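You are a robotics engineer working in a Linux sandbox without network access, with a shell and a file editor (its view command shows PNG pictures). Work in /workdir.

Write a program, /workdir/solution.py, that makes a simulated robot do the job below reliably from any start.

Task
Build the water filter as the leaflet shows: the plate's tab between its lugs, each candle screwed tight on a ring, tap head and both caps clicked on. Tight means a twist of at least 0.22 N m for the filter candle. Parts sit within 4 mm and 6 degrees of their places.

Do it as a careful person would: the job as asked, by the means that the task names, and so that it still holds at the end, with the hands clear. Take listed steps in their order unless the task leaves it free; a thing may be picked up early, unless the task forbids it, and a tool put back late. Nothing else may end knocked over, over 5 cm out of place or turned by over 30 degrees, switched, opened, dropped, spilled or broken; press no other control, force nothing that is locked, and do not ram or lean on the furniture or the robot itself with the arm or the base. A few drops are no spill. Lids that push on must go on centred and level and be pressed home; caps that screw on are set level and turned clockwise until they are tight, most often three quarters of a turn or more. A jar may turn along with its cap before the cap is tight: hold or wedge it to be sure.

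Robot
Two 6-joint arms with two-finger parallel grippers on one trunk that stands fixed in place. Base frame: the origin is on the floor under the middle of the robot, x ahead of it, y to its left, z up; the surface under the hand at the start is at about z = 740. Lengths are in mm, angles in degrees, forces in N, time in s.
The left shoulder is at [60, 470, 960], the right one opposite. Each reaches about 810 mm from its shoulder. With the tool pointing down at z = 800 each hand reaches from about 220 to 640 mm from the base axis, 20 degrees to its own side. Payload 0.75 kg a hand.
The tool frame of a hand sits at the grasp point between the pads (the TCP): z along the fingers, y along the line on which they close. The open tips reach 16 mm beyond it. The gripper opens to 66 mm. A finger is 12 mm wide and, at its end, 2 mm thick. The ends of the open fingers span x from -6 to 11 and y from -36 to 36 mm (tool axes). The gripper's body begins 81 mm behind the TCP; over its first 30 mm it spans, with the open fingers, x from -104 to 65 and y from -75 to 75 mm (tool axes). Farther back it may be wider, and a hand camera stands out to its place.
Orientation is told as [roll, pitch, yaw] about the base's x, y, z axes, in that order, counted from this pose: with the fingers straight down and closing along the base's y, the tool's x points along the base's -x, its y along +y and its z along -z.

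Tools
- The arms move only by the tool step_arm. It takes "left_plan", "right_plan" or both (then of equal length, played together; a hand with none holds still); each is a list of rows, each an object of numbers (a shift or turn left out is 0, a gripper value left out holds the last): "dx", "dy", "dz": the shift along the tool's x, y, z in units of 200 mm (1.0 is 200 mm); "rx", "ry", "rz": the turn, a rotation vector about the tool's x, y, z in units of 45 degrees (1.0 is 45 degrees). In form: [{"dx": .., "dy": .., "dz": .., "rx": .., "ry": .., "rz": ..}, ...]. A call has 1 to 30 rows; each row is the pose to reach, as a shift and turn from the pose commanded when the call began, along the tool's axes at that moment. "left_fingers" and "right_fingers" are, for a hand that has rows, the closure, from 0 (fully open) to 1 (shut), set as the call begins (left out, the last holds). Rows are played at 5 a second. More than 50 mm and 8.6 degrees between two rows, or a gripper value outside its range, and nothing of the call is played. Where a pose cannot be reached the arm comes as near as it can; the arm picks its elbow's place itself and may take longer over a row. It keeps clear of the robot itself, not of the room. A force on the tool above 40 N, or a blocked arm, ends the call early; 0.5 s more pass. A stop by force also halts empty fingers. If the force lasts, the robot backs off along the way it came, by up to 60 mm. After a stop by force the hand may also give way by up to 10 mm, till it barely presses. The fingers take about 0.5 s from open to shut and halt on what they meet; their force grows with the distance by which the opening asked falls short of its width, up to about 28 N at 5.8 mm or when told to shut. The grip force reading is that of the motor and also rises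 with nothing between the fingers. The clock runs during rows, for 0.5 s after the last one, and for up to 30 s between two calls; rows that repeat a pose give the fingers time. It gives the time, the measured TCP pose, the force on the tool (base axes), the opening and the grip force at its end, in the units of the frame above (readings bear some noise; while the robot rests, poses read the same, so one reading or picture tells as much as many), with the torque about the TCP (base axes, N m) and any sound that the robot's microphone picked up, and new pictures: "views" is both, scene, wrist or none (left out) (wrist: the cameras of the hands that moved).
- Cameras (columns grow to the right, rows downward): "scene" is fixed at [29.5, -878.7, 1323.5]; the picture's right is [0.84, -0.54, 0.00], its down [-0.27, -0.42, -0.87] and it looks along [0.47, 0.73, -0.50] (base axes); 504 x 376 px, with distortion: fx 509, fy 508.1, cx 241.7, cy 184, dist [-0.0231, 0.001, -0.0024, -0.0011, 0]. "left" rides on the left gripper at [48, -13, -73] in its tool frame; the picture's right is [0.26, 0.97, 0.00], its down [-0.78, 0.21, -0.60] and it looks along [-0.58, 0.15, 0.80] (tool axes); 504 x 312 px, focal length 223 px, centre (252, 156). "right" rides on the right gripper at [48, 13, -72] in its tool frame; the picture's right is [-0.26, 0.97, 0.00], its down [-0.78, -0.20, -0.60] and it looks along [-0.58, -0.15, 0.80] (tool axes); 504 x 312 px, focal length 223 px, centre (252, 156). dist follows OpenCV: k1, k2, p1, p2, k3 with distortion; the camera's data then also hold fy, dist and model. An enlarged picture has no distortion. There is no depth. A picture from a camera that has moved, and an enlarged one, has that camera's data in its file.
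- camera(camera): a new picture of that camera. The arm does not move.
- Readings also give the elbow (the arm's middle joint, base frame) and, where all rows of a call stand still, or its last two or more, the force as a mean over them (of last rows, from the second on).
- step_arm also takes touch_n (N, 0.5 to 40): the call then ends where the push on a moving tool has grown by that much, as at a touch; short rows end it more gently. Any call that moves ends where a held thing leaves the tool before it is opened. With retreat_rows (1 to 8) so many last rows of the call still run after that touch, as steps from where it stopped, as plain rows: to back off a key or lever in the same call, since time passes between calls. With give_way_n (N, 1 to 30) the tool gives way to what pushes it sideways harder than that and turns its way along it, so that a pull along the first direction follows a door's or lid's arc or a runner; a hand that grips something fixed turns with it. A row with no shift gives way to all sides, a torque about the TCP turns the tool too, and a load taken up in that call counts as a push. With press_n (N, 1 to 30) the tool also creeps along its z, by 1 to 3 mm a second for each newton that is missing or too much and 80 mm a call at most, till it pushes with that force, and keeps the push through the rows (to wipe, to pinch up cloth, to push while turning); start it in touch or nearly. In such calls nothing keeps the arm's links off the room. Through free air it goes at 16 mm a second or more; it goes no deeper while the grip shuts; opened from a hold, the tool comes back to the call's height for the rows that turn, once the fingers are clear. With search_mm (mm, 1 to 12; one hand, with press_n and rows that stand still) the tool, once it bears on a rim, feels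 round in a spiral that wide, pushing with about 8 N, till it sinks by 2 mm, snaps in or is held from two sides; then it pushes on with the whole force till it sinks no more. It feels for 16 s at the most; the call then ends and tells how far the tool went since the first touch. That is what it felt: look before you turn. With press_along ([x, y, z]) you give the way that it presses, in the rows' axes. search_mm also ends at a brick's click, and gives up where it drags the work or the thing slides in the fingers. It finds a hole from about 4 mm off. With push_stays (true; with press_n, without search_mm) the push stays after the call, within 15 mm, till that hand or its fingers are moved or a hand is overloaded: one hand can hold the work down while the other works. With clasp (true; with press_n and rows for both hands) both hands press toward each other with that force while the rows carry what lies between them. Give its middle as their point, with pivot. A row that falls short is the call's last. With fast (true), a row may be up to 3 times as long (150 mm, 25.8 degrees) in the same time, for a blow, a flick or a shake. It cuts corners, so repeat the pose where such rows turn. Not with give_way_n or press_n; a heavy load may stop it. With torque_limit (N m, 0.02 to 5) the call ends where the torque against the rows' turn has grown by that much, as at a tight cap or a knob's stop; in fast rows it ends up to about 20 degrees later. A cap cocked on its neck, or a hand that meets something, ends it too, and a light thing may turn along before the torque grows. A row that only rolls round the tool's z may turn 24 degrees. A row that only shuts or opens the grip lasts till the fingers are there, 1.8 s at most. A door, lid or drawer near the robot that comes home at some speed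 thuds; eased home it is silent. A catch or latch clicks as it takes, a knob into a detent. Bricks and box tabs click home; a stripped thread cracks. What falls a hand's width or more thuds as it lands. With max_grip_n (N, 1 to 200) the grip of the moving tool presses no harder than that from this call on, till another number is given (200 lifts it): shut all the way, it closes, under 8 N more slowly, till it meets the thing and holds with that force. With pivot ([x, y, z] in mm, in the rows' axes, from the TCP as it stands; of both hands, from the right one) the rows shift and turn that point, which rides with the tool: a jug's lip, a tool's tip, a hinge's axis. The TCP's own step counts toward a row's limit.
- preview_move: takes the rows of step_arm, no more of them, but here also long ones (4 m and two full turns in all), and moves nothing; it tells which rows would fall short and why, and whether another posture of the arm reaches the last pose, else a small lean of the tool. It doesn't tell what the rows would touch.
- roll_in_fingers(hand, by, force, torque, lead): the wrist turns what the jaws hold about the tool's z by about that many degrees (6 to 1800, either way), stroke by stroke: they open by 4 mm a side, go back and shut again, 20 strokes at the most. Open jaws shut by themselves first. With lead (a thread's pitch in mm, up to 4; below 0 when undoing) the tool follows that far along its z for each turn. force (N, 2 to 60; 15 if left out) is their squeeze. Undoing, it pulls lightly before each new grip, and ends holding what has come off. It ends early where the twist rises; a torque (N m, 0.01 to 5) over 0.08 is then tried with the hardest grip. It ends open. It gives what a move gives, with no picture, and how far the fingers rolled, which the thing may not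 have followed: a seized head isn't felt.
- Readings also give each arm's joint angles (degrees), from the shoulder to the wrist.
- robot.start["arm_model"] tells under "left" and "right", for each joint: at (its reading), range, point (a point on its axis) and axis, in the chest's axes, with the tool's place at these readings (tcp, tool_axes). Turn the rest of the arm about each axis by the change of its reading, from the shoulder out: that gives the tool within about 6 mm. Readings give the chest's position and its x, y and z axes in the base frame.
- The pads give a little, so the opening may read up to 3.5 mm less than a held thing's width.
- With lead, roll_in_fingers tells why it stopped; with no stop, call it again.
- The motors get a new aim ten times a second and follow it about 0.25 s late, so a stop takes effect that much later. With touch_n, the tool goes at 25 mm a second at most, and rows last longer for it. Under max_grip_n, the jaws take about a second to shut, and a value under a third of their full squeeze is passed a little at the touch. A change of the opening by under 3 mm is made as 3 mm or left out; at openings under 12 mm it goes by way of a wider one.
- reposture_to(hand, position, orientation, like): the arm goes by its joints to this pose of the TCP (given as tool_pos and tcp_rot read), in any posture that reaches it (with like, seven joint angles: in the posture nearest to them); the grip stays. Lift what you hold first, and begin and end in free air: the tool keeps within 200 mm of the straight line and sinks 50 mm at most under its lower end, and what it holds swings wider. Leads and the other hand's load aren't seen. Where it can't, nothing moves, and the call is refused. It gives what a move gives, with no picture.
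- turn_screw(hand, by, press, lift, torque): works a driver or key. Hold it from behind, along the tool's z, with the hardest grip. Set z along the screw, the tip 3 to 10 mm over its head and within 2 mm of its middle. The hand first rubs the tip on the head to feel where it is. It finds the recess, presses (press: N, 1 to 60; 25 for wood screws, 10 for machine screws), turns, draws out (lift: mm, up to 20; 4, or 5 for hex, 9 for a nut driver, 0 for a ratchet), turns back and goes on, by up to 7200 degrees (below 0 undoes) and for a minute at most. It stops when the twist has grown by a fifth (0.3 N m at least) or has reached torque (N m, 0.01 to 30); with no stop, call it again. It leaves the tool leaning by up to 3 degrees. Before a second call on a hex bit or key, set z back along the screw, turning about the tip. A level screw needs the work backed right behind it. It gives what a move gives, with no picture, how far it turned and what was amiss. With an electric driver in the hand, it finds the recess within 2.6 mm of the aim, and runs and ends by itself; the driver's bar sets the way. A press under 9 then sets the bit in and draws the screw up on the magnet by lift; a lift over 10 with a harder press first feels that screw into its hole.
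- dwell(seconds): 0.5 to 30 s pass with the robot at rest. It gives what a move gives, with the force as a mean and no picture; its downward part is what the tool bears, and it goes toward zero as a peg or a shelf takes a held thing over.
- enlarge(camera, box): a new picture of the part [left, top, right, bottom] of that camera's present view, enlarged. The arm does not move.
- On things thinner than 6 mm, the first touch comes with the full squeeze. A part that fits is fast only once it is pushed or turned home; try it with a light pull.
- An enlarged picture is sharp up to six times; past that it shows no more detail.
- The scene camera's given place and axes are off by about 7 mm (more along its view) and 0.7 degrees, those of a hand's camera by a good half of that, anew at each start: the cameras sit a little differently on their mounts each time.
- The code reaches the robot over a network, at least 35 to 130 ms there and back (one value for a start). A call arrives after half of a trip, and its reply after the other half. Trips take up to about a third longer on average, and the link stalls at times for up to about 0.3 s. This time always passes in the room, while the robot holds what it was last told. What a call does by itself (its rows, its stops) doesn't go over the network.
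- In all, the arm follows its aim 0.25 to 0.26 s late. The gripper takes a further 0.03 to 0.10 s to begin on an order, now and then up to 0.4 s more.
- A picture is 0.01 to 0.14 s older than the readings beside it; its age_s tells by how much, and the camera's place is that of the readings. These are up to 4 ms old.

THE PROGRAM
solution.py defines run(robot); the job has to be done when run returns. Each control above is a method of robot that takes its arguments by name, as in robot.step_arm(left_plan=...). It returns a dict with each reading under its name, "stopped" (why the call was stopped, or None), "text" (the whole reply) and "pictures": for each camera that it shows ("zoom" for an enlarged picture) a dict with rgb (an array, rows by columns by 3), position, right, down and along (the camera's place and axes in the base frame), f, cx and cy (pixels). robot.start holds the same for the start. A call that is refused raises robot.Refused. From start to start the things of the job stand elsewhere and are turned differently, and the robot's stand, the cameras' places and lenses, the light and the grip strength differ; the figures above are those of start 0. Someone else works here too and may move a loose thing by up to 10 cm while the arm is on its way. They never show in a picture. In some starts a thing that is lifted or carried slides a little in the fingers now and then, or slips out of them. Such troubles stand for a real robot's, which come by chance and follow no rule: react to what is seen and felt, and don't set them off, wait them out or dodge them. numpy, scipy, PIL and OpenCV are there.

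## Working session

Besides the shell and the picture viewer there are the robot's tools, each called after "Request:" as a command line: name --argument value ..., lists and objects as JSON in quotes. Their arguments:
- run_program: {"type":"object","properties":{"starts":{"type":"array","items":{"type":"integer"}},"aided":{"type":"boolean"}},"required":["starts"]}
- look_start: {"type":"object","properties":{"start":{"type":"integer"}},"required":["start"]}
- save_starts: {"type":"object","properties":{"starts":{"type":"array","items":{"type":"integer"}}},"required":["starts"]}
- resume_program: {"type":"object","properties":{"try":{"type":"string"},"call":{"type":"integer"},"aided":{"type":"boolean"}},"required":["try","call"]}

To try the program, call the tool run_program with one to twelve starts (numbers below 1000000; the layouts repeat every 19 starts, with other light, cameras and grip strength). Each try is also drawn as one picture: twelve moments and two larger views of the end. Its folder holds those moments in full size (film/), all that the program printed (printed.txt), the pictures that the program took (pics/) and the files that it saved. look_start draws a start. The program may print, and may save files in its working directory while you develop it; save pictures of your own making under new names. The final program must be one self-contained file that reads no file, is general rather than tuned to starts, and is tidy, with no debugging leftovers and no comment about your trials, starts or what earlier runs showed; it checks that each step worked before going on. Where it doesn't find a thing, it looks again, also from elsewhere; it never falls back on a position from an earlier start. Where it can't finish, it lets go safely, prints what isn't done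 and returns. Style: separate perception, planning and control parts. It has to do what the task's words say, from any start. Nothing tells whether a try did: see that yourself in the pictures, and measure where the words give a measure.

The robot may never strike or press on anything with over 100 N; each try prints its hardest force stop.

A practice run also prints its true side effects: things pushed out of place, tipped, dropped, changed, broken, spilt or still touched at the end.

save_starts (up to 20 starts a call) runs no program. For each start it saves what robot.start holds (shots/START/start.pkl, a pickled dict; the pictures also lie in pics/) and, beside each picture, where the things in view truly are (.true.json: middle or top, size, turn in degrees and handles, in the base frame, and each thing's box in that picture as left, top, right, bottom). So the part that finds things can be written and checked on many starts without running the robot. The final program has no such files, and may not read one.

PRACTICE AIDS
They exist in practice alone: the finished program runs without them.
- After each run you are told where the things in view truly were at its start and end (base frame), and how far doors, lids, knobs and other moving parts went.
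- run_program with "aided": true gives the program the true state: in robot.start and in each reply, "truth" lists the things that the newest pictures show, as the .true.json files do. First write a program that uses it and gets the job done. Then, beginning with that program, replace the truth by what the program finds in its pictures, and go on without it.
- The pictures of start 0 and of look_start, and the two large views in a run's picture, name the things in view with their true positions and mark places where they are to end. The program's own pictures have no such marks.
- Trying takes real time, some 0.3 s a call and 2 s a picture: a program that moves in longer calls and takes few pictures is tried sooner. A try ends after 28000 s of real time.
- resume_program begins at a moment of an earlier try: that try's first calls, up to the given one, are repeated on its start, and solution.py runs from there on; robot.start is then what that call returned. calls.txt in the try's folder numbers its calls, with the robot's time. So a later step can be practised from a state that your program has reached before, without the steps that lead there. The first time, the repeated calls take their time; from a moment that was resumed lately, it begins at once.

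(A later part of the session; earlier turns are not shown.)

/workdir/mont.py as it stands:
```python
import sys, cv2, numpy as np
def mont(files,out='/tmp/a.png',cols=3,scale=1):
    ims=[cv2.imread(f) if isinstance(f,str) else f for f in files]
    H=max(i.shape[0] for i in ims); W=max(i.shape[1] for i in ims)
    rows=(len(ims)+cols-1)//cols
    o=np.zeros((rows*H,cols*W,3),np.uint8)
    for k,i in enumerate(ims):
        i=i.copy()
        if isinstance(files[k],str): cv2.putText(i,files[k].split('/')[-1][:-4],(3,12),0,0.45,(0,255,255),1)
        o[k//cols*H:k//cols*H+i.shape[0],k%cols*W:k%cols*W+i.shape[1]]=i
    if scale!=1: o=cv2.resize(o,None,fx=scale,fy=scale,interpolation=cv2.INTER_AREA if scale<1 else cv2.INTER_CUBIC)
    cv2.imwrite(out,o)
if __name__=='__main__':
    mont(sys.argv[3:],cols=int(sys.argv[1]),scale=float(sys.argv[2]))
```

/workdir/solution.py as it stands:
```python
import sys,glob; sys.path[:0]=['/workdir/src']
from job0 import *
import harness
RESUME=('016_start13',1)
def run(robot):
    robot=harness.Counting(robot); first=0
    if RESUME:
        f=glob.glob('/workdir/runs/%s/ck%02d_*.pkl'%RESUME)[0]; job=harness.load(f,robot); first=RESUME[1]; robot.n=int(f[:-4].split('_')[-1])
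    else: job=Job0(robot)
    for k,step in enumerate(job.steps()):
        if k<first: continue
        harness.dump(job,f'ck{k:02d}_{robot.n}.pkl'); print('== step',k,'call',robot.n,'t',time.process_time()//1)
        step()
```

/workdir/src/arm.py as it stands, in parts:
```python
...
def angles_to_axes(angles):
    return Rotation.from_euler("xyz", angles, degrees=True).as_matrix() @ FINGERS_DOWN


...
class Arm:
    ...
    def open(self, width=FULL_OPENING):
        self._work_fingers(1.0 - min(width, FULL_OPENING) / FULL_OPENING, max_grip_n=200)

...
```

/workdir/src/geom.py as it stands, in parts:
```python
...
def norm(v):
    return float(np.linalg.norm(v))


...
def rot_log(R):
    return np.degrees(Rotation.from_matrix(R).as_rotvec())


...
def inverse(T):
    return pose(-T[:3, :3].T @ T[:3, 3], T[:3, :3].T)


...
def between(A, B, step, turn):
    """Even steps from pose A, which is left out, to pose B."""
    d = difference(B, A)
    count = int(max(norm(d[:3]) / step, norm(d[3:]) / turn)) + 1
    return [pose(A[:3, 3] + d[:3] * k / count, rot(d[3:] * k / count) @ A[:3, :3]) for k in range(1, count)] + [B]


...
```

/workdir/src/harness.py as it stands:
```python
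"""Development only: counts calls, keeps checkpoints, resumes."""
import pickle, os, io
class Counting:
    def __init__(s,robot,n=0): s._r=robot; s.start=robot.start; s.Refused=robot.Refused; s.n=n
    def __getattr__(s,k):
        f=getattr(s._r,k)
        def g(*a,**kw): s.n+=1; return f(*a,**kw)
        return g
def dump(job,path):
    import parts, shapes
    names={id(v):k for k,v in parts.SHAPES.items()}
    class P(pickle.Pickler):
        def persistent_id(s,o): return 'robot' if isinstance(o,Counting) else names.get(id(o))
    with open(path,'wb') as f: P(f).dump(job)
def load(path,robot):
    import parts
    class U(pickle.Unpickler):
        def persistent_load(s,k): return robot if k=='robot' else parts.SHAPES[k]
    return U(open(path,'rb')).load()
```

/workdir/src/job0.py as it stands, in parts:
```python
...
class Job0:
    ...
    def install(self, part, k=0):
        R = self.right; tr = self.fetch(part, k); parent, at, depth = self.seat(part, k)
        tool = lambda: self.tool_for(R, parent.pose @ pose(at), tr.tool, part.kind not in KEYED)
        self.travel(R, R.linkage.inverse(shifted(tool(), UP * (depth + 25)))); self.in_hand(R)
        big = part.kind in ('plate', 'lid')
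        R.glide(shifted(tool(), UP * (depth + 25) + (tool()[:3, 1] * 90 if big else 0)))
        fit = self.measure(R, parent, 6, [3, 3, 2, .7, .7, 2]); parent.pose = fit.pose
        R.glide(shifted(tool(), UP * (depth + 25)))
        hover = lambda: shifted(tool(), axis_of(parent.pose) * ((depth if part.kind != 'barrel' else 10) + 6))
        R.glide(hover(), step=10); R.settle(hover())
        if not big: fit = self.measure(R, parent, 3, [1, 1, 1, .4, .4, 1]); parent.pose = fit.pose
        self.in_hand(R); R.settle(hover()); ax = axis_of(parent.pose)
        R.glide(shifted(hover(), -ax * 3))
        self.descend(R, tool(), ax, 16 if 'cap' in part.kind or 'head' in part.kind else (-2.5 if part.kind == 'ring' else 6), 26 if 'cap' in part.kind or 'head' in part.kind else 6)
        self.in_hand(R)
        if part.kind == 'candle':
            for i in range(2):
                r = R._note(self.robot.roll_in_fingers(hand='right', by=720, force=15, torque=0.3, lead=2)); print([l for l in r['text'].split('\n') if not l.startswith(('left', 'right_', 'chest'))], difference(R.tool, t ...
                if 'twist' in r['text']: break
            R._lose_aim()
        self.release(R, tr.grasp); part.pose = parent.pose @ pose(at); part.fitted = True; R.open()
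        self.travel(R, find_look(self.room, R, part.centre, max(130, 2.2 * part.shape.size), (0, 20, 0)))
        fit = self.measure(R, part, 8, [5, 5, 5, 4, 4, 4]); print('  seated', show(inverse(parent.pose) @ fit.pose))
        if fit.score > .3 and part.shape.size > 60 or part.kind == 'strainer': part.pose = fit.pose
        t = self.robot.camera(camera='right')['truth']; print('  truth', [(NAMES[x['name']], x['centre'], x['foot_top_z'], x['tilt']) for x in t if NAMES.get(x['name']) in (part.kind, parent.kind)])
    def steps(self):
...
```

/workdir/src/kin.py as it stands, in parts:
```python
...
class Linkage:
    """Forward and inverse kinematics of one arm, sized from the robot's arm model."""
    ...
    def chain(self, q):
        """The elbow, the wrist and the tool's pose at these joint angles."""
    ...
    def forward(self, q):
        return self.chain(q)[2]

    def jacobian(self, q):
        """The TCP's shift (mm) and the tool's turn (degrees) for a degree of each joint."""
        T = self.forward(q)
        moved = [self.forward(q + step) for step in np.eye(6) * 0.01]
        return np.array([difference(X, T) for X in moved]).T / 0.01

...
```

Request:
resume_program --try "016_start13" --call 55 --aided true

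```text
start 13: the program crashed; ended at 164 s after 13 calls; force stops 1, the hardest at 40 N; side effects: wfilter tank is still touched; wfilter tank does not stay where it was left; picture: runs/017_start13/film.png
truly, at the start (base frame, mm): filter tank middle [468.0, -68.0, 848.0], turned -91.0 degrees; candle plate middle [511.0, 136.0, 780.0], turned -91.0 degrees; sealing ring middle [379.0, -182.0, 762.0], turned -91.0 degrees; sealing ring middle [378.0, -252.0, 762.0], turned -91.0 degrees; sealing ring middle [377.0, -322.0, 762.0], turned -91.0 degrees; filter barrel middle [531.0, -261.0, 819.0], turned -87.0 degrees; filter lid middle [362.0, 264.0, 766.0], turned -91.0 degrees; strainer cup middle [499.0, 323.0, 773.0], turned -55.0 degrees; filter candle middle [550.0, -440.0, 803.0], turned -91.0 degrees; filter candle middle [455.0, -438.0, 803.0], turned -91.0 degrees; filter candle middle [360.0, -437.0, 803.0], turned -91.0 degrees; dust cap middle [325.0, 119.0, 760.0], turned -91.0 degrees; tap head middle [328.0, 29.0, 766.0], turned -91.0 degrees; vent cap middle [289.0, -221.0, 761.0], turned 57.0 degrees; black work board middle [436.0, -68.0, 754.0], turned -91.0 degrees
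truly, at the end (base frame, mm): filter tank middle [468.0, -73.0, 871.0], turned -93.0 degrees; candle plate middle [511.0, 136.0, 780.0], turned -91.0 degrees; sealing ring middle [379.0, -182.0, 762.0], turned -91.0 degrees; sealing ring middle [378.0, -252.0, 762.0], turned -91.0 degrees; sealing ring middle [377.0, -322.0, 762.0], turned -91.0 degrees; filter barrel middle [531.0, -261.0, 819.0], turned -87.0 degrees; filter lid middle [362.0, 264.0, 766.0], turned -91.0 degrees; strainer cup middle [499.0, 323.0, 773.0], turned -55.0 degrees; filter candle middle [550.0, -440.0, 803.0], turned -91.0 degrees; filter candle middle [455.0, -438.0, 803.0], turned -91.0 degrees; filter candle middle [360.0, -437.0, 803.0], turned -91.0 degrees; dust cap middle [325.0, 119.0, 760.0], turned -91.0 degrees; tap head middle [328.0, 29.0, 766.0], turned -91.0 degrees; vent cap middle [289.0, -221.0, 761.0], turned 57.0 degrees; black work board middle [436.0, -68.0, 754.0], turned -91.0 degrees; water filter leaflet middle [767.0, 123.0, 873.0], turned -86.0 degrees
== step 1 call 55 t 1.0
tank 6.563282012434423 15 [365.4 -676.9 740.0 lean 0.0 yaw 135.0]
  m23 tank 0.62/0.87 [507.8 -65.9 751.8 lean 0.3 yaw 178.9] d [-0.4  0.3 -0.2  0.3  0.2 -0.1] sd 0.72 0.57 0.84 0.24 0.26
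  at grasp [ 0.5  0.3  3.1  0.3 -0.4  0. ] [ 7.3  4.3 -3.4]
  grip 3.1 of 3.4
  lifted [ -1.5  -2.5 -15.6  -1.3   1.5   0.3] [ -2.3  -1.2 -17.5] 2.9
Traceback (most recent call last):
  File "solution.py", line 13, in run
    step()
    ~~~~^^
  File "/workdir/src/job0.py", line 113, in move_tank
    self.pick(R, tank, best.grasp); self.put(best); R.open()
    ~~~~~~~~~^^^^^^^^^^^^^^^^^^^^^
  File "/workdir/src/job0.py", line 69, in pick
    arm.trim += arm.linkage.inverse(up) - arm.joints; arm.settle(up, 2)
                                                      ~~~~~~~~~~^^^^^^^
  File "/workdir/src/arm.py", line 121, in settle
    self.glide(T)
    ~~~~~~~~~~^^^
  File "/workdir/src/arm.py", line 114, in glide
    self.follow(path, **options)
    ~~~~~~~~~~~^^^^^^^^^^^^^^^^^
  File "/workdir/src/arm.py", line 104, in follow
    raise Setback(f"the {self.side} arm stopped: {stopped}")
arm.Setback: the right arm stopped: stopped in row 1 (right hand): the force on the tool passed its limit at 40 N (the readings are from after the stop); the commanded pose is now the measured one
```

View /workdir/runs/017_start13/film.png

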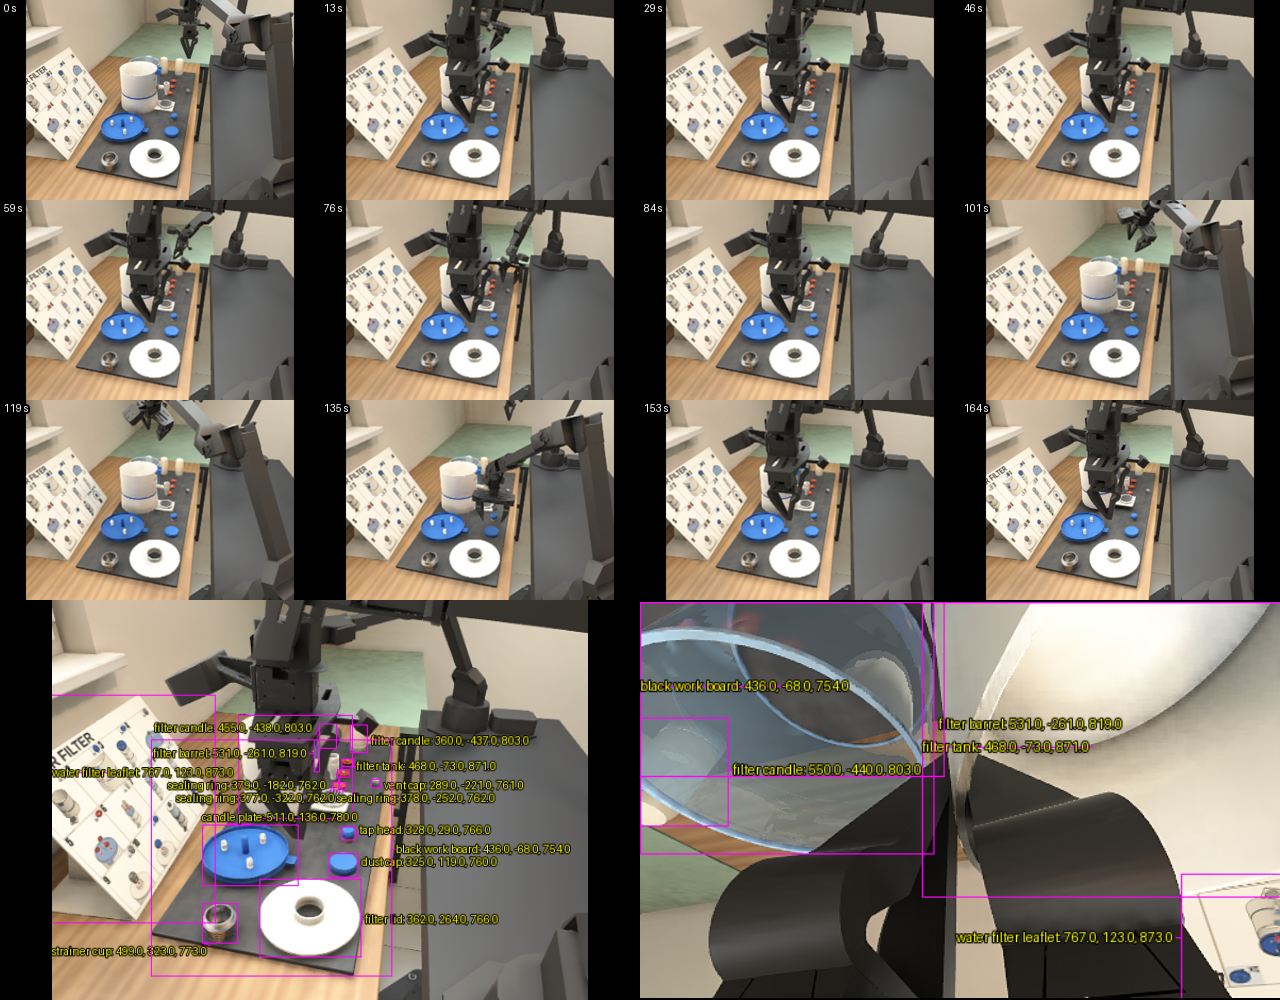

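```bash
cd /workdir; python3 - <<'E'
s=open('src/harness.py').read()
s=s.replace("""        def g(*a,**kw): s.n+=1; return f(*a,**kw)
""","""        def g(*a,**kw):
            s.n+=1; r=f(*a,**kw)
            if k not in ('camera','enlarge'):
                with open('replies.txt','a') as o: o.write(f"#{s.n} {k} { {a:(len(b) if a.endswith('plan') else b) for a,b in kw.items()} }\\n"+r['text']+'\\n')
            return r
""")
s+='''
def spy(Arm):
    old=Arm._play
    def play(self,commands,**o):
        before=self.readings.copy(); known=self.aim_known
        r=old(self,commands,**o)
        with open('moves.pkl','ab') as f: pickle.dump(dict(n=self.robot.n,side=self.side,before=before,cmd=commands[-1],prev=commands[-2] if len(commands)>1 else None,q=self.readings,F=self.force,M=self.moment,held=self.held and self.held.kind,stopped=r,known=known),f)
        return r
    Arm._play=play
'''
open('src/harness.py','w').write(s)
s=open('solution.py').read().replace("RESUME=('016_start13',1)","RESUME=None\nharness.spy(Arm)")
open('solution.py','w').write(s)
E
cat solution.py
```

```text
import sys,glob; sys.path[:0]=['/workdir/src']
from job0 import *
import harness
RESUME=None
harness.spy(Arm)
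def run(robot):
    robot=harness.Counting(robot); first=0
    if RESUME:
        f=glob.glob('/workdir/runs/%s/ck%02d_*.pkl'%RESUME)[0]; job=harness.load(f,robot); first=RESUME[1]; robot.n=int(f[:-4].split('_')[-1])
    else: job=Job0(robot)
    for k,step in enumerate(job.steps()):
        if k<first: continue
        harness.dump(job,f'ck{k:02d}_{robot.n}.pkl'); print('== step',k,'call',robot.n,'t',time.process_time()//1)
        step()
```

Request:
run_program --starts '[13]' --aided true

```text
start 13: the program crashed; ended at 165 s after 66 calls; force stops 1, the hardest at 40 N; side effects: wfilter tank is still touched; wfilter tank does not stay where it was left; picture: runs/018_start13/film.png
truly, at the start (base frame, mm): filter tank middle [468.0, -68.0, 848.0], turned -91.0 degrees; candle plate middle [511.0, 136.0, 780.0], turned -91.0 degrees; sealing ring middle [379.0, -182.0, 762.0], turned -91.0 degrees; sealing ring middle [378.0, -252.0, 762.0], turned -91.0 degrees; sealing ring middle [377.0, -322.0, 762.0], turned -91.0 degrees; filter barrel middle [531.0, -261.0, 819.0], turned -87.0 degrees; filter lid middle [362.0, 264.0, 766.0], turned -91.0 degrees; strainer cup middle [499.0, 323.0, 773.0], turned -55.0 degrees; filter candle middle [550.0, -440.0, 803.0], turned -91.0 degrees; filter candle middle [455.0, -438.0, 803.0], turned -91.0 degrees; filter candle middle [360.0, -437.0, 803.0], turned -91.0 degrees; dust cap middle [325.0, 119.0, 760.0], turned -91.0 degrees; tap head middle [328.0, 29.0, 766.0], turned -91.0 degrees; vent cap middle [289.0, -221.0, 761.0], turned 57.0 degrees; black work board middle [436.0, -68.0, 754.0], turned -91.0 degrees
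truly, at the end (base frame, mm): filter tank middle [472.0, -72.0, 871.0], turned -94.0 degrees; candle plate middle [511.0, 136.0, 780.0], turned -91.0 degrees; sealing ring middle [379.0, -182.0, 762.0], turned -91.0 degrees; sealing ring middle [378.0, -252.0, 762.0], turned -91.0 degrees; sealing ring middle [377.0, -322.0, 762.0], turned -91.0 degrees; filter barrel middle [531.0, -261.0, 819.0], turned -87.0 degrees; filter lid middle [362.0, 264.0, 766.0], turned -91.0 degrees; strainer cup middle [499.0, 323.0, 773.0], turned -55.0 degrees; filter candle middle [550.0, -440.0, 803.0], turned -91.0 degrees; filter candle middle [455.0, -438.0, 803.0], turned -91.0 degrees; filter candle middle [360.0, -437.0, 803.0], turned -91.0 degrees; dust cap middle [325.0, 119.0, 760.0], turned -91.0 degrees; tap head middle [328.0, 29.0, 766.0], turned -91.0 degrees; vent cap middle [289.0, -221.0, 761.0], turned 57.0 degrees; black work board middle [436.0, -68.0, 754.0], turned -91.0 degrees; water filter leaflet middle [767.0, 123.0, 873.0], turned -86.0 degrees
 0.35 0.16 0.44 0.26 0.24
  m21 dust cap 0.72/1.00 [324.8 123.7 753.0 lean 0.8 yaw 179.1] d [-0.2  4.7  1.  -0.3 -0.8  0.1] sd 0.08 0.10 0.35 0.76 0.96
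  m22 dust cap 0.71/1.00 [322.5 122.5 751.3 lean 0.3 yaw 179.1] d [-2.3 -1.2 -1.6  0.6  0.7 -0. ] sd 0.18 0.13 0.35 0.63 0.54
[-0.6 -0.  -0.   0.2  1.1 -0.3]
tank [508.0 -65.9 752.0 lean 0.0 yaw 179.1]; plate [519.6 140.9 752.0 lean 0.0 yaw 179.0]; ring [379.0 -182.0 760.0 lean 0.0 yaw 179.0]; ring [378.0 -252.0 760.0 lean 0.0 yaw 179.0]; ring [377.0 -322.0 760.0 lean 0.0 yaw 179.0]; barrel [531.0 -261.0 752.0 lean 0.0 yaw -177.0]; lid [362.0 264.0 752.0 lean 0.0 yaw 179.0]; strainer [499.0 323.0 752.0 lean 0.0 yaw -145.0]; candle [554.7 -435.7 752.0 lean 0.0 yaw 179.3]; candle [459.9 -434.7 752.0 lean 0.0 yaw 179.4]; candle [364.8 -434.4 752.0 lean 0.0 yaw 179.0]; dust cap [325.3 122.0 752.0 lean 0.0 yaw 178.9]; tap head [328.0 29.0 752.0 lean 0.0 yaw 179.0]; vent cap [291.3 -217.4 752.0 lean 0.0 yaw -32.8]; == step 1 call 56 t 19.0
tank 6.57919240320509 15 [365.4 -676.9 740.0 lean 0.0 yaw 135.0]
  m23 tank 0.66/0.87 [508.0 -66.0 751.6 lean 0.3 yaw 179.0] d [-0.1 -0.1 -0.4  0.2  0.2 -0.2] sd 0.70 0.55 0.80 0.24 0.26
  at grasp [ 0.2 -0.3 -0.3  0.   0.3  0. ] [-16.1 -12.6  -2.6]
  grip 2.9 of 3.4
  lifted [ -2.7  -0.3 -17.9  -1.5   2.    0.7] [  2.    2.  -18.3] 2.7
Traceback (most recent call last):
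  File "solution.py", line 14, in run
    step()
    ~~~~^^
  File "/workdir/src/job0.py", line 113, in move_tank
    self.pick(R, tank, best.grasp); self.put(best); R.open()
    ~~~~~~~~~^^^^^^^^^^^^^^^^^^^^^
  File "/workdir/src/job0.py", line 69, in pick
    arm.trim += arm.linkage.inverse(up) - arm.joints; arm.settle(up, 2)
                                                      ~~~~~~~~~~^^^^^^^
  File "/workdir/src/arm.py", line 121, in settle
    self.glide(T)
    ~~~~~~~~~~^^^
  File "/workdir/src/arm.py", line 114, in glide
    self.follow(path, **options)
    ~~~~~~~~~~~^^^^^^^^^^^^^^^^^
  File "/workdir/src/arm.py", line 104, in follow
    raise Setback(f"the {self.side} arm stopped: {stopped}")
arm.Setback: the right arm stopped: stopped in row 1 (right hand): the force on the tool passed its limit at 40 N (the readings are from after the stop); the commanded pose is now the measured one
```

```bash
cd /workdir; cat > fr.py <<'E'
import sys; sys.path[:0]=['/workdir/src']
from dev import *; from kin import *
st=pickle.load(open('shots/13/start.pkl','rb'))
L={s:Linkage(st['arm_model'][s],np.array(st['chest position'])) for s in ('left','right')}
def load(run):
    out=[]; f=open(f'runs/{run}/moves.pkl','rb')
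    while True:
        try: out.append(pickle.load(f))
        except EOFError: return out
def tau(m):
    J=L[m['side']].jacobian(m['q']); J=J.copy(); J[:3]*=180/np.pi/1000
    return J.T@np.r_[m['F'],m['M']]
if __name__=='__main__':
    np.set_printoptions(precision=2,suppress=True,linewidth=220)
    M=load(sys.argv[1])
    for m in M:
        print(m['n'],m['side'][0],m['held'],'q',m['q'].round(0),'dq',(m['q']-m['before']).round(1),'lag',m['cmd']-m['q'],'tau',-tau(m),'F',m['F'],'STOP' if m['stopped'] else '')
E
python3 fr.py 018_start13; tail -45 runs/018_start13/replies.txt | cut -c1-250 | grep -v left_
```

```text
2 l None q [  8. -16. 102.   0.  95.   8.] dq [-53.8 -43.2  52.    0.1  -9.8 -53.9] lag [-0.23 -1.44 -0.17 -0.09  0.04 -0.04] tau [-0.42  0.32  4.1  -0.36  2.   -0.01] F [11.4 -3.2  7.9] 
4 r None q [46. 17. 62. -0. 91.  2.] dq [ -2.9  15.5 -12.7  -0.4 -13.6 -46.9] lag [-0.33 -0.18 -0.96 -0.1  -0.21 -0.31] tau [-0.2  -2.64 -6.12 -0.24 -4.28 -0.03] F [-12.9 -12.8  -9.8] 
6 r None q [ 59.  41.  29. -16. 100. 121.] dq [ 12.4  23.6 -32.9 -16.1   8.8 118.6] lag [ 0.04  0.03 -1.58 -0.06  0.43  0.21] tau [ 1.63 -3.4  -5.99 -0.13 -5.84  0.08] F [-14.9 -25.2 -12.2] 
9 r None q [  26.    8.   89.   21.   61. -115.] dq [ -32.9  -32.2   60.1   37.3  -38.5 -235.5] lag [-0.13 -2.2   0.27  0.38 -0.42 -0.6 ] tau [ 0.19  0.12  4.76 -0.54  3.05  0.04] F [15.   9.   3.7] 
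12 r None q [ 44.  28.  42.   7.  92. 111.] dq [ 18.3  19.7 -47.3 -14.1  31.3 225.6] lag [ 0.11 -0.31 -0.81 -0.07  0.14  0.44] tau [ 0.47 -4.17 -7.12  0.44 -5.34  0.05] F [-16.6 -18.9 -15.5] 
15 r None q [  42.   19.   59.   -6.   85. -113.] dq [  -2.4   -9.3   16.8  -12.6   -7.8 -223.6] lag [-0.21 -2.29 -0.01 -0.18 -0.11 -0.35] tau [-0.75  1.65  6.09 -0.13  4.58 -0.  ] F [16.5 15.4 10.2] 
18 r None q [ 5. 28. 79.  0. 74. 41.] dq [-36.3   9.6  19.5   6.1  -9.9 154.1] lag [-0.24 -0.18  0.03  0.29 -0.19  0.05] tau [-0.53  2.35  2.33 -0.15  0.51  0.04] F [3.9 1.4 5.1] 
20 r None q [ 13.  10. 119. -30.  30.  33.] dq [  7.5 -18.3  40.1 -30.7 -44.6  -8.2] lag [ 0.22 -1.98  0.21 -0.53 -0.37  0.06] tau [-0.35  0.12  4.38  0.25  2.01 -0.15] F [14.   2.8 -1.7] 
22 r None q [  7.  11. 105.  -0.  65.  41.] dq [ -5.9   1.5 -14.   30.5  35.2   8.6] lag [-0.24  0.14 -0.98  0.38  0.38  0.19] tau [-0.08 -1.28 -4.91  0.13 -2.43  0.07] F [-13.7  -1.6  -2.4] 
24 r None q [ 17.  -5. 138. -37.  28.  44.] dq [ 10.6 -16.3  33.2 -37.4 -37.3   2.2] lag [ 0.18 -1.47  0.3  -0.78 -0.41  0.21] tau [-0.4   0.12  4.19  0.34  1.73 -0.11] F [12.7  3.6 -1.9] 
26 r None q [  9.  -5. 126.  -0.  60.  42.] dq [ -8.1   0.4 -12.6  37.1  32.8  -1.1] lag [-0.49  0.27 -0.77  0.44  0.11  0.05] tau [-0.57 -0.96 -4.13 -0.15 -1.83  0.1 ] F [-10.8  -0.1  -2.5] 
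28 r None q [  4. -21. 147.   1.  36. -43.] dq [ -5.1 -16.5  21.5   1.4 -24.7 -85.3] lag [-0.39 -1.11  0.22  0.28 -0.49 -0.83] tau [-0.15  0.49  4.29 -0.27  2.06 -0.12] F [12.5  2.   0. ] 
30 r None q [ 47.  15. 122.  -0.  45.  39.] dq [ 43.   36.1 -25.3  -1.5   8.9  82.3] lag [-0.05 -0.23  0.26  0.03 -0.32 -0.13] tau [ 0.56  1.84  2.09  0.12  0.34 -0.05] F [3.4 1.4 5. ] 
32 r None q [  29.   10.  141.   65.   29. -158.] dq [ -18.2   -5.1   18.6   65.4  -15.7 -196.6] lag [-0.36  0.33  0.09  0.6  -0.02 -0.38] tau [-0.12  1.83  1.88 -0.33 -0.37  0.06] F [1.8 1.4 5.4] 
34 r None q [  8. -16. 101.   0.  97.   7.] dq [-21.3 -26.3 -39.9 -65.6  67.9 164.7] lag [-0.13 -1.34 -0.74 -0.16  0.23  0.26] tau [-0.43 -1.94 -2.09 -0.41  0.46  0.06] F [ 0.1  1.4 -8.5] 
35 l None q [54. 25. 51. -1. 84.  2.] dq [ 45.9  41.5 -51.1  -0.9 -10.3  -5.9] lag [ 0.37  0.19 -1.66 -0.06 -0.15 -0.05] tau [ 0.02 -2.55 -6.55 -0.09 -5.46 -0.03] F [-13.9  18.9  -9.6] 
37 l None q [  38.   26.   60.   17.   68. -108.] dq [ -15.6    0.4    9.8   18.   -15.6 -109.5] lag [-0.28 -0.26 -0.    0.27 -0.2  -0.26] tau [-0.38  3.47  3.23 -0.45  1.09  0.03] F [ 3.  -3.6  7.4] 
40 l None q [ 66.  34.  44. -16.  76. 103.] dq [ 28.1   7.9 -16.  -33.7   7.5 211.1] lag [ 0.04 -0.56 -0.37 -0.05 -0.23  0.12] tau [ 1.86 -3.31 -6.6  -0.18 -5.41 -0.04] F [ -9.7  23.8 -10.3] 
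43 l None q [  55.   23.   55.  -11.   73. -108.] dq [ -11.5  -10.8   10.8    5.4   -3.2 -211.1] lag [-0.26 -2.69  0.36  0.14 -0.4  -0.34] tau [-1.58  0.    3.99 -0.24  3.86 -0.01] F [  9.8 -16.5   4.8] 
46 l None q [ 49.  35.  33.  12.  84. 107.] dq [ -5.7  11.  -21.1  22.7  10.3 215.8] lag [-0.05 -0.67 -0.29  0.07 -0.29  0.39] tau [-1.9  -4.23 -7.15 -0.06 -6.35 -0.01] F [-20.7  21.4 -15.6] 
48 l None q [ 34.  38.  49.   0.  92. -42.] dq [ -14.2    2.8   16.1  -11.8    8.8 -149.4] lag [-0.08 -0.63  0.55 -0.11 -0.08 -0.23] tau [-0.64  2.23  1.09 -0.3  -0.02 -0.05] F [-2.  -0.2  3.6] 
50 l None q [ 42.   4. 114.  -6.  32.  50.] dq [  7.8 -33.5  65.4  -6.1 -61.3  92.7] lag [ 0.17 -2.09  0.34  0.22 -0.72  0.03] tau [ 0.16 -0.73  4.23  0.06  2.35 -0.06] F [ 12.6 -10.5  -1.7] 
52 l None q [ 53.  27.  97.   0.  54. -41.] dq [ 11.1  22.4 -16.6   6.2  23.  -90.6] lag [ 0.35  0.13 -1.   -0.19  0.25  0.2 ] tau [ 0.42 -0.93 -5.17  0.28 -2.88  0.03] F [-8.9 13.6  1.8] 
54 l None q [ 54.  16. 121.  -1.  22.  41.] dq [  0.6 -11.   23.9  -1.  -32.3  81.6] lag [ 0.13 -2.16  0.22  0.2  -0.35  0.21] tau [ 0.56 -0.54  4.09  0.14  1.96  0.03] F [  9.7 -10.7  -5.1] 
56 l None q [  9. -16. 102.  -0.  93.   8.] dq [-44.7 -32.1 -19.5   0.1  71.5 -31.9] lag [-0.34 -1.37 -1.07  0.01  0.31 -0.23] tau [ 0.05 -2.21 -2.33  0.05  0.32 -0.03] F [ 0.4  0.  -8.8] 
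57 r None q [ 47. -19. 111.  -3.  60.   5.] dq [ 39.5  -2.8  10.1  -3.5 -36.6  -1.8] lag [ 0.22 -1.51  0.2   0.06 -0.44 -0.03] tau [ 0.08  0.49  4.26  0.13  2.25 -0.03] F [8.2 8.2 6.3] 
59 r None q [ 40.  30.  64. -10.  77.  42.] dq [ -7.4  49.  -47.6  -6.4  16.9  36.5] lag [-0.36 -0.28 -0.92 -0.07  0.28  0.23] tau [ 0.37 -2.76 -6.46 -0.49 -4.15 -0.05] F [-17.1 -13.5  -6.6] 
61 r None q [ 38.  35.  68. -10.  67.  42.] dq [-1.4  5.1  4.5 -0.2 -9.6  0.6] lag [-0.2  -0.17 -0.31 -0.09  0.05 -0.09] tau [-0.37  3.5   2.96  0.03  0.75 -0.01] F [3.1 3.1 6.6] 
62 r None q [ 38.  35.  67. -10.  68.  42.] dq [-0.   0.4 -0.8  0.3  0.7 -0.5] lag [ 0.25 -0.5  -0.64 -0.12 -0.04 -0.04] tau [ 0.56 -2.09 -5.81 -0.17 -3.77 -0.02] F [-16.1 -12.6  -2.6] 
64 r tank q [39. 35. 62. -9. 76. 40.] dq [ 0.1  0.  -5.5  0.4  7.6 -0.8] lag [-0.17 -4.92 -0.81  0.18 -0.4   0.48] tau [-0.28 -9.96 -5.3   0.    0.07  0.11] F [  2.    2.  -18.3] 
65 r tank q [ 38.  35.  61. -10.  75.  41.] dq [-0.3 -0.  -0.1 -0.2 -0.5  0.6] lag [-0.13 -6.73 -0.21 -0.35 -0.98  0.92] tau [-0.93 -8.84  0.5   0.07  4.28  0.19] F [ 21.8  17.3 -15.7] 
66 r tank q [ 38.  35.  62. -10.  75.  41.] dq [ 0.2  0.1  0.2 -0.4 -0.3 -0.1] lag [ 0.15 -7.05  0.06  0.07 -0.76  1.01] tau [ 0.16 -1.99 -1.28  0.32 -0.2   0.06] F [-0.2 -0.5 -3.6] STOP
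chest axes: [[1.0, 0.0, -0.0001], [0.0, 1.0, 0.0], [0.0001, 0.0, 1.0]]
#65 step_arm {'right_plan': 1}
time: 163.5
right_tool_pos: [510.2, -155.8, 939.6]
right_tcp_rot: [-2.2, -12.1, -0.3]
right_contact_force: [21.8, 17.3, -15.7]
right_moment: [-0.88, 0.33, -0.01]
right_grip_width: 2.7
right_grasp_force: 31.2
right_joint angles: [38.3, 35.4, 0.0, 61.4, -9.6, 75.3, 40.6]
right_elbow: [234.0, -331.9, 1170.0]
right joints allow a turn about the tool's z of: [130.0, -210.0]
chest position: [0.1, -0.1, 960.0]
chest axes: [[1.0, 0.0, -0.0001], [0.0, 1.0, 0.0], [0.0001, 0.0, 1.0]]
#66 step_arm {'right_plan': 1}
time: 164.6
right_tool_pos: [510.1, -155.7, 937.8]
right_tcp_rot: [-2.6, -12.3, 0.1]
right_contact_force: [-0.2, -0.5, -3.6]
right_moment: [-0.31, -0.24, 0.0]
right_grip_width: 2.7
right_grasp_force: 31.2
right_joint angles: [38.4, 35.5, 0.0, 61.6, -10.0, 75.1, 40.4]
right_elbow: [234.0, -331.9, 1170.0]
right joints allow a turn about the tool's z of: [130.0, -210.0]
chest position: [0.1, -0.1, 960.0]
chest axes: [[1.0, 0.0, -0.0001], [0.0, 1.0, 0.0], [0.0001, 0.0, 1.0]]
stops so far: 1, the hardest at 40 N
stopped in row 1 (right hand): the force on the tool passed its limit at 40 N (the readings are from after the stop); the commanded pose is now the measured one
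```

```bash
cd /workdir; cat >> fr.py <<'E'
def tau2(m):
    l=L[m['side']]; q=m['q']; w=l.chain(q)[1]
    Jw=np.array([(l.chain(q+s)[1]-w)/0.01 for s in np.eye(6)*.01]).T*180/np.pi/1000
    J=l.jacobian(q)
    return np.r_[(Jw.T@m['F'])[:3],(J[3:].T@m['M'])[3:]]
if __name__=='__main__' and len(sys.argv)>2:
    print()
    for m in M:
        print(m['n'],m['side'][0],m['held'],'q',m['q'][1:3].round(0),'dq',np.sign((m['q']-m['before']).round(1)).astype(int),'lag',m['cmd']-m['q'],'tau',-tau2(m))
E
python3 fr.py 018_start13 x | sed -n '/^$/,$p'
```

```text
2 l None q [-16. 102.] dq [-1 -1  1  1 -1 -1] lag [-0.23 -1.44 -0.17 -0.09  0.04 -0.04] tau [-0.43 -1.69  2.09 -0.05 -0.34 -0.01]
4 r None q [17. 62.] dq [-1  1 -1 -1 -1 -1] lag [-0.33 -0.18 -0.96 -0.1  -0.21 -0.31] tau [-0.22  1.64 -1.84 -0.13 -0.36 -0.03]
6 r None q [41. 29.] dq [ 1  1 -1 -1  1  1] lag [ 0.04  0.03 -1.58 -0.06  0.43  0.21] tau [ 0.17  2.22 -0.37 -0.12  0.36  0.08]
9 r None q [ 8. 89.] dq [-1 -1  1  1 -1 -1] lag [-0.13 -2.2   0.27  0.38 -0.42 -0.6 ] tau [-0.63 -2.85  1.79  0.09 -0.37  0.04]
12 r None q [28. 42.] dq [ 1  1 -1 -1  1  1] lag [ 0.11 -0.31 -0.81 -0.07  0.14  0.44] tau [ 0.97  1.13 -1.82 -0.11  0.37  0.05]
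15 r None q [19. 59.] dq [-1 -1  1 -1 -1 -1] lag [-0.21 -2.29 -0.01 -0.18 -0.11 -0.35] tau [-0.26 -2.91  1.54 -0.12 -0.33 -0.  ]
18 r None q [28. 79.] dq [-1  1  1  1 -1  1] lag [-0.24 -0.18  0.03  0.29 -0.19  0.05] tau [-0.5   1.84  1.81  0.06 -0.27  0.04]
20 r None q [ 10. 119.] dq [ 1 -1  1 -1 -1 -1] lag [ 0.22 -1.98  0.21 -0.53 -0.37  0.06] tau [ 0.11 -1.99  2.28 -0.17 -0.31 -0.15]
22 r None q [ 11. 105.] dq [-1  1 -1  1  1  1] lag [-0.24  0.14 -0.98  0.38  0.38  0.19] tau [-0.01  1.15 -2.48  0.14  0.32  0.07]
24 r None q [ -5. 138.] dq [ 1 -1  1 -1 -1  1] lag [ 0.18 -1.47  0.3  -0.78 -0.41  0.21] tau [ 0.08 -1.78  2.29 -0.12 -0.33 -0.11]
26 r None q [ -5. 126.] dq [-1  1 -1  1  1 -1] lag [-0.49  0.27 -0.77  0.44  0.11  0.05] tau [-0.48  0.87 -2.29  0.14  0.29  0.1 ]
28 r None q [-21. 147.] dq [-1 -1  1  1 -1 -1] lag [-0.39 -1.11  0.22  0.28 -0.49 -0.83] tau [-0.21 -1.57  2.22 -0.12 -0.33 -0.12]
30 r None q [ 15. 122.] dq [ 1  1 -1 -1  1  1] lag [-0.05 -0.23  0.26  0.03 -0.32 -0.13] tau [ 0.52  1.5   1.76 -0.1  -0.3  -0.05]
32 r None q [ 10. 141.] dq [-1 -1  1  1 -1 -1] lag [-0.36  0.33  0.09  0.6  -0.02 -0.38] tau [-0.09  1.33  1.38  0.09 -0.31  0.06]
34 r None q [-16. 101.] dq [-1 -1 -1 -1  1  1] lag [-0.13 -1.34 -0.74 -0.16  0.23  0.26] tau [-0.37 -2.4  -2.55 -0.14  0.36  0.06]
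35 l None q [25. 51.] dq [ 1  1 -1 -1 -1 -1] lag [ 0.37  0.19 -1.66 -0.06 -0.15 -0.05] tau [-0.04  2.91 -1.09 -0.06 -0.41 -0.03]
37 l None q [26. 60.] dq [-1  1  1  1 -1 -1] lag [-0.28 -0.26 -0.    0.27 -0.2  -0.26] tau [-0.47  2.37  2.12  0.12 -0.32  0.03]
40 l None q [34. 44.] dq [ 1  1 -1 -1  1  1] lag [ 0.04 -0.56 -0.37 -0.05 -0.23  0.12] tau [ 0.43  1.89 -1.4  -0.08  0.11 -0.04]
43 l None q [23. 55.] dq [-1 -1  1  1 -1 -1] lag [-0.26 -2.69  0.36  0.14 -0.4  -0.34] tau [-0.74 -3.78  0.21  0.03  0.04 -0.01]
46 l None q [35. 33.] dq [-1  1 -1  1  1  1] lag [-0.05 -0.67 -0.29  0.07 -0.29  0.39] tau [-0.68  1.98 -0.94  0.08  0.36 -0.01]
48 l None q [38. 49.] dq [-1  1  1 -1  1 -1] lag [-0.08 -0.63  0.55 -0.11 -0.08 -0.23] tau [-0.69  2.25  1.11 -0.04  0.27 -0.05]
50 l None q [  4. 114.] dq [ 1 -1  1 -1 -1  1] lag [ 0.17 -2.09  0.34  0.22 -0.72  0.03] tau [ 0.22 -3.09  1.87 -0.08 -0.29 -0.06]
52 l None q [27. 97.] dq [ 1  1 -1  1  1 -1] lag [ 0.35  0.13 -1.   -0.19  0.25  0.2 ] tau [ 0.46  1.96 -2.29  0.09  0.34  0.03]
54 l None q [ 16. 121.] dq [ 1 -1  1 -1 -1  1] lag [ 0.13 -2.16  0.22  0.2  -0.35  0.21] tau [ 0.49 -2.5   2.12  0.03 -0.35  0.03]
56 l None q [-16. 102.] dq [-1 -1 -1  1  1 -1] lag [-0.34 -1.37 -1.07  0.01  0.31 -0.23] tau [ 0.02 -2.53 -2.64  0.04  0.27 -0.03]
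57 r None q [-19. 111.] dq [ 1 -1  1 -1 -1 -1] lag [ 0.22 -1.51  0.2   0.06 -0.44 -0.03] tau [ 0.11 -1.76  2.01 -0.02 -0.38 -0.03]
59 r None q [30. 64.] dq [-1  1 -1 -1  1  1] lag [-0.36 -0.28 -0.92 -0.07  0.28  0.23] tau [-0.3   1.35 -2.36 -0.11  0.35 -0.05]
61 r None q [35. 68.] dq [-1  1  1 -1 -1  1] lag [-0.2  -0.17 -0.31 -0.09  0.05 -0.09] tau [-0.26  2.76  2.22 -0.12 -0.33 -0.01]
62 r None q [35. 67.] dq [ 0  1 -1  1  1 -1] lag [ 0.25 -0.5  -0.64 -0.12 -0.04 -0.04] tau [-0.06  1.63 -2.09  0.07  0.34 -0.02]
64 r tank q [35. 62.] dq [ 1  0 -1  1  1 -1] lag [-0.17 -4.92 -0.81  0.18 -0.4   0.48] tau [ -0.16 -10.01  -5.35   0.63  -0.04   0.11]
65 r tank q [35. 61.] dq [-1  0 -1 -1 -1  1] lag [-0.13 -6.73 -0.21 -0.35 -0.98  0.92] tau [ -0.04 -13.03  -3.69   0.48  -0.8    0.19]
66 r tank q [35. 62.] dq [ 1  1  1 -1 -1 -1] lag [ 0.15 -7.05  0.06  0.07 -0.76  1.01] tau [ 0.14 -1.79 -1.09  0.39 -0.01  0.06]
```

```bash
cd /workdir; sed -n 58,66p runs/018_start13/calls.txt; cp solution.py harness_solution.py; cat > solution.py <<'E'
import sys,glob; sys.path[:0]=['/workdir/src','/workdir']
from job0 import *
from fr import tau2, L
np.set_printoptions(precision=2,suppress=True,linewidth=220)
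def run(robot):
    def rep(r,tag):
        q=np.array(r['right_joint angles'])[JOINTS]
        m=dict(side='right',q=q,F=np.array(r['right_contact_force']),M=np.array(r['right_moment']))
        t=[x for x in r.get('truth',[]) if 'tank' in x['name']]
        print(tag,'z',r['right_tool_pos'][2],'q',q[[1,2,4]],'tau',-tau2(m)[1:5],'F',m['F'].round(0),[(x['foot_top_z'][0],x['tilt']) for x in t],'STOP' if r['stopped'] else '')
        return r
    r=rep(robot.start,'s')
    R=angles_to_axes(r['right_tcp_rot'])
    for k in range(12):
        d=R.T@vec(0,0,10)/200
        r=rep(robot.step_arm(right_plan=[dict(dx=d[0],dy=d[1],dz=d[2])],views='wrist'),k)
    r=rep(robot.dwell(seconds=5),'dw')
    for k in range(5):
        d=R.T@vec(-8,-6,0)/200
        r=rep(robot.step_arm(right_plan=[dict(dx=d[0],dy=d[1],dz=d[2])],views='wrist'),k)
E
```

```text
58 151.0 s enlarge
59 154.6 s step_arm
60 155.9 s step_arm
61 158.5 s step_arm
62 159.4 s step_arm
63 160.6 s step_arm
64 162.7 s step_arm
65 163.5 s step_arm
66 164.6 s step_arm
```

Request:
resume_program --try "018_start13" --call 63 --aided true

```text
start 13: the program crashed; ended at 161 s after 0 calls; force stops 0; side effects: wfilter tank is still touched; picture: runs/019_start13/film.png
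truly, at the start (base frame, mm): filter tank middle [468.0, -68.0, 848.0], turned -91.0 degrees; candle plate middle [511.0, 136.0, 780.0], turned -91.0 degrees; sealing ring middle [379.0, -182.0, 762.0], turned -91.0 degrees; sealing ring middle [378.0, -252.0, 762.0], turned -91.0 degrees; sealing ring middle [377.0, -322.0, 762.0], turned -91.0 degrees; filter barrel middle [531.0, -261.0, 819.0], turned -87.0 degrees; filter lid middle [362.0, 264.0, 766.0], turned -91.0 degrees; strainer cup middle [499.0, 323.0, 773.0], turned -55.0 degrees; filter candle middle [550.0, -440.0, 803.0], turned -91.0 degrees; filter candle middle [455.0, -438.0, 803.0], turned -91.0 degrees; filter candle middle [360.0, -437.0, 803.0], turned -91.0 degrees; dust cap middle [325.0, 119.0, 760.0], turned -91.0 degrees; tap head middle [328.0, 29.0, 766.0], turned -91.0 degrees; vent cap middle [289.0, -221.0, 761.0], turned 57.0 degrees; black work board middle [436.0, -68.0, 754.0], turned -91.0 degrees
truly, at the end (base frame, mm): filter tank middle [468.0, -69.0, 849.0], turned -92.0 degrees; candle plate middle [511.0, 136.0, 780.0], turned -91.0 degrees; sealing ring middle [379.0, -182.0, 762.0], turned -91.0 degrees; sealing ring middle [378.0, -252.0, 762.0], turned -91.0 degrees; sealing ring middle [377.0, -322.0, 762.0], turned -91.0 degrees; filter barrel middle [531.0, -261.0, 819.0], turned -87.0 degrees; filter lid middle [362.0, 264.0, 766.0], turned -91.0 degrees; strainer cup middle [499.0, 323.0, 773.0], turned -55.0 degrees; filter candle middle [550.0, -440.0, 803.0], turned -91.0 degrees; filter candle middle [455.0, -438.0, 803.0], turned -91.0 degrees; filter candle middle [360.0, -437.0, 803.0], turned -91.0 degrees; dust cap middle [325.0, 119.0,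 760.0], turned -91.0 degrees; tap head middle [328.0, 29.0, 766.0], turned -91.0 degrees; vent cap middle [289.0, -221.0, 761.0], turned 57.0 degrees; black work board middle [436.0, -68.0, 754.0], turned -91.0 degrees; water filter leaflet middle [767.0, 123.0, 873.0], turned -86.0 degrees
Traceback (most recent call last):
  File "solution.py", line 3, in <module>
    from fr import tau2, L
  File "/workdir/fr.py", line 3, in <module>
    st=pickle.load(open('shots/13/start.pkl','rb'))
                   ~~~~^^^^^^^^^^^^^^^^^^^^^^^^^^^
FileNotFoundError: [Errno 2] No such file or directory: 'shots/13/start.pkl'
```

```bash
cd /workdir; sed -i "s#open('shots/13#open('/workdir/shots/13#; s#f'runs/{run}#f'/workdir/runs/{run}#" fr.py
```

```text
(no output)
```

Request:
resume_program --try "018_start13" --call 63 --aided true

```text
start 13: the program ran to its end; ended at 182 s after 18 calls; force stops 1, the hardest at 40 N; side effects: wfilter tank is still touched; picture: runs/020_start13/film.png
truly, at the start (base frame, mm): filter tank middle [468.0, -68.0, 848.0], turned -91.0 degrees; candle plate middle [511.0, 136.0, 780.0], turned -91.0 degrees; sealing ring middle [379.0, -182.0, 762.0], turned -91.0 degrees; sealing ring middle [378.0, -252.0, 762.0], turned -91.0 degrees; sealing ring middle [377.0, -322.0, 762.0], turned -91.0 degrees; filter barrel middle [531.0, -261.0, 819.0], turned -87.0 degrees; filter lid middle [362.0, 264.0, 766.0], turned -91.0 degrees; strainer cup middle [499.0, 323.0, 773.0], turned -55.0 degrees; filter candle middle [550.0, -440.0, 803.0], turned -91.0 degrees; filter candle middle [455.0, -438.0, 803.0], turned -91.0 degrees; filter candle middle [360.0, -437.0, 803.0], turned -91.0 degrees; dust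 cap middle [325.0, 119.0, 760.0], turned -91.0 degrees; tap head middle [328.0, 29.0, 766.0], turned -91.0 degrees; vent cap middle [289.0, -221.0, 761.0], turned 57.0 degrees; black work board middle [436.0, -68.0, 754.0], turned -91.0 degrees
truly, at the end (base frame, mm): filter tank middle [433.0, -97.0, 864.0], turned -96.0 degrees; candle plate middle [511.0, 136.0, 780.0], turned -91.0 degrees; sealing ring middle [379.0, -182.0, 762.0], turned -91.0 degrees; sealing ring middle [378.0, -252.0, 762.0], turned -91.0 degrees; filter barrel middle [532.0, -266.0, 819.0], turned -85.0 degrees; filter lid middle [362.0, 264.0, 766.0], turned -91.0 degrees; strainer cup middle [499.0, 323.0, 773.0], turned -55.0 degrees; filter candle middle [550.0, -440.0, 803.0], turned -91.0 degrees; filter candle middle [455.0, -438.0, 803.0], turned -91.0 degrees; filter candle middle [360.0, -437.0, 803.0], turned -91.0 degrees; dust cap middle [325.0, 119.0, 760.0], turned -91.0 degrees; tap head middle [328.0, 29.0, 766.0], turned -91.0 degrees; vent cap middle [289.0, -221.0, 761.0], turned 57.0 degrees; black work board middle [436.0, -68.0, 754.0], turned -91.0 degrees; water filter leaflet middle [767.0, 123.0, 873.0], turned -86.0 degrees; enamel tumbler middle [545.0, 635.0, 778.0], turned -90.0 degrees
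s z 910.9 q [35.4 67.  68.2] tau [ 2.4  -1.06 -0.02  0.47] F [-13. -10.   0.] [(752.0, 0)] 
0 z 912.6 q [35.5 66.5 69.4] tau [-0.74 -3.58  0.16  0.5 ] F [-18. -12.  -8.] [(752.0, 1)] 
1 z 917.3 q [35.6 65.3 71.3] tau [-2.21 -4.92  0.4  -0.01] F [-21. -15. -12.] [(751.0, 2)] 
2 z 922.9 q [35.6 64.1 72.9] tau [-3.03 -4.8   0.5  -0.02] F [-17. -13. -12.] [(755.0, 3)] 
3 z 929.2 q [35.6 62.9 74.5] tau [-4.21 -4.98  0.55 -0.03] F [-15. -11. -14.] [(760.0, 3)] 
4 z 935.7 q [35.7 61.6 76.2] tau [-5.19 -5.13  0.61 -0.06] F [-13. -10. -15.] [(765.0, 4)] 
5 z 945.9 q [35.7 59.5 78.2] tau [-5.51 -5.06  0.63 -0.05] F [-12.  -9. -16.] [(775.0, 4)] 
6 z 953.8 q [35.7 58.  79.9] tau [-5.84 -5.01  0.63 -0.03] F [-11.  -7. -16.] [(782.0, 4)] 
7 z 965.1 q [35.7 55.8 81.9] tau [-5.78 -5.09  0.64 -0.01] F [-12.  -8. -17.] [(794.0, 4)] 
8 z 973.3 q [35.7 54.2 83.7] tau [-5.69 -4.88  0.64 -0.02] F [-10.  -9. -16.] [(801.0, 4)] 
9 z 986.4 q [35.8 51.7 85.9] tau [-4.63 -4.52  0.65 -0.06] F [-13. -10. -16.] [(815.0, 4)] 
10 z 998.6 q [35.8 49.3 88. ] tau [-4.46 -4.84  0.62 -0.04] F [-16. -13. -18.] [(828.0, 4)] 
11 z 1013.4 q [35.9 46.3 90.3] tau [-3.75 -4.77  0.61 -0.01] F [-20. -16. -20.] [(844.0, 3)] 
dw z 1014.3 q [35.9 46.  90.4] tau [-3.78 -3.67  0.64 -0.08] F [-11. -10. -14.] [(845.0, 3)] 
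0 z 992.4 q [35.8 50.3 88.6] tau [-10.02  -1.35   0.62  -0.68] F [31. 25. -2.] [(816.0, 5)] 
1 z 966.8 q [35.9 55.  87. ] tau [-7.89 -0.97  0.43 -0.62] F [22. 19. -4.] [(782.0, 8)] 
2 z 948.4 q [35.8 58.6 85.6] tau [-1.96 -3.83  0.43  0.13] F [-17. -12. -11.] [(759.0, 10)] STOP
3 z 936.1 q [35.6 61.4 84.6] tau [-5.86  0.34  0.28 -0.27] F [21. 17. -2.] [(745.0, 11)] 
4 z 933.7 q [33.6 65.3 82.9] tau [-7.62 -0.15  0.16 -0.25] F [22. 20. -5.] [(747.0, 9)]
```

```bash
cd /workdir; cat > jx.py <<'E'
import sys,glob; sys.path[:0]=['/workdir/src','/workdir']
from job0 import *
from fr import tau2, L
np.set_printoptions(precision=2,suppress=True,linewidth=220)
class J:
    def __init__(s,robot,lag,side='right'):
        s.robot=robot; s.side=side; s.l=L[side]; s.note(robot.start); s.aim=s.q+lag
    def note(s,r):
        s.r=r; s.q=np.array(r[s.side+'_joint angles'])[JOINTS]; s.F=np.array(r[s.side+'_contact_force'])
        s.tau=-tau2(dict(side=s.side,q=s.q,F=s.F,M=np.array(r[s.side+'_moment'])))
    def go(s,d,tag='',**o):
        new=s.aim+np.array(d,float); A=s.l.forward(s.aim); rows=[]
        for T in between(A,s.l.forward(new),30,5):
            T=inverse(A)@T; rows.append(dict(zip(("dx","dy","dz","rx","ry","rz"),np.r_[T[:3,3]/200,rot_log(T[:3,:3])/45].tolist())))
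        s.note(s.robot.step_arm(**{s.side+'_plan':rows},**o)); s.aim=s.q.copy() if s.r['stopped'] else new
        t=[x for x in s.r.get('truth',[]) if 'tank' in x['name']]
        print(tag,'q',s.q[[1,2,4]],'lag',(s.aim-s.q)[[1,2,4]],'tau',s.tau[[1,2,4]],'F %.0f'%norm(s.F),[(x['foot_top_z'][0],x['tilt']) for x in t],'STOP' if s.r['stopped'] else '')
E
cat > solution.py <<'E'
import sys; sys.path[:0]=['/workdir']
from jx import *
def run(robot):
    j=J(robot,vec(0.25,-0.5,-0.64,-0.12,-0.04,-0.04))
    j.go([0,-2,-8,0,9,0],views='wrist')
    for k in range(12):
        j.go([0,-1,-.3,0,.8,0],views='wrist')
        if j.r['stopped']: break
E
```

```text
(no output)
```

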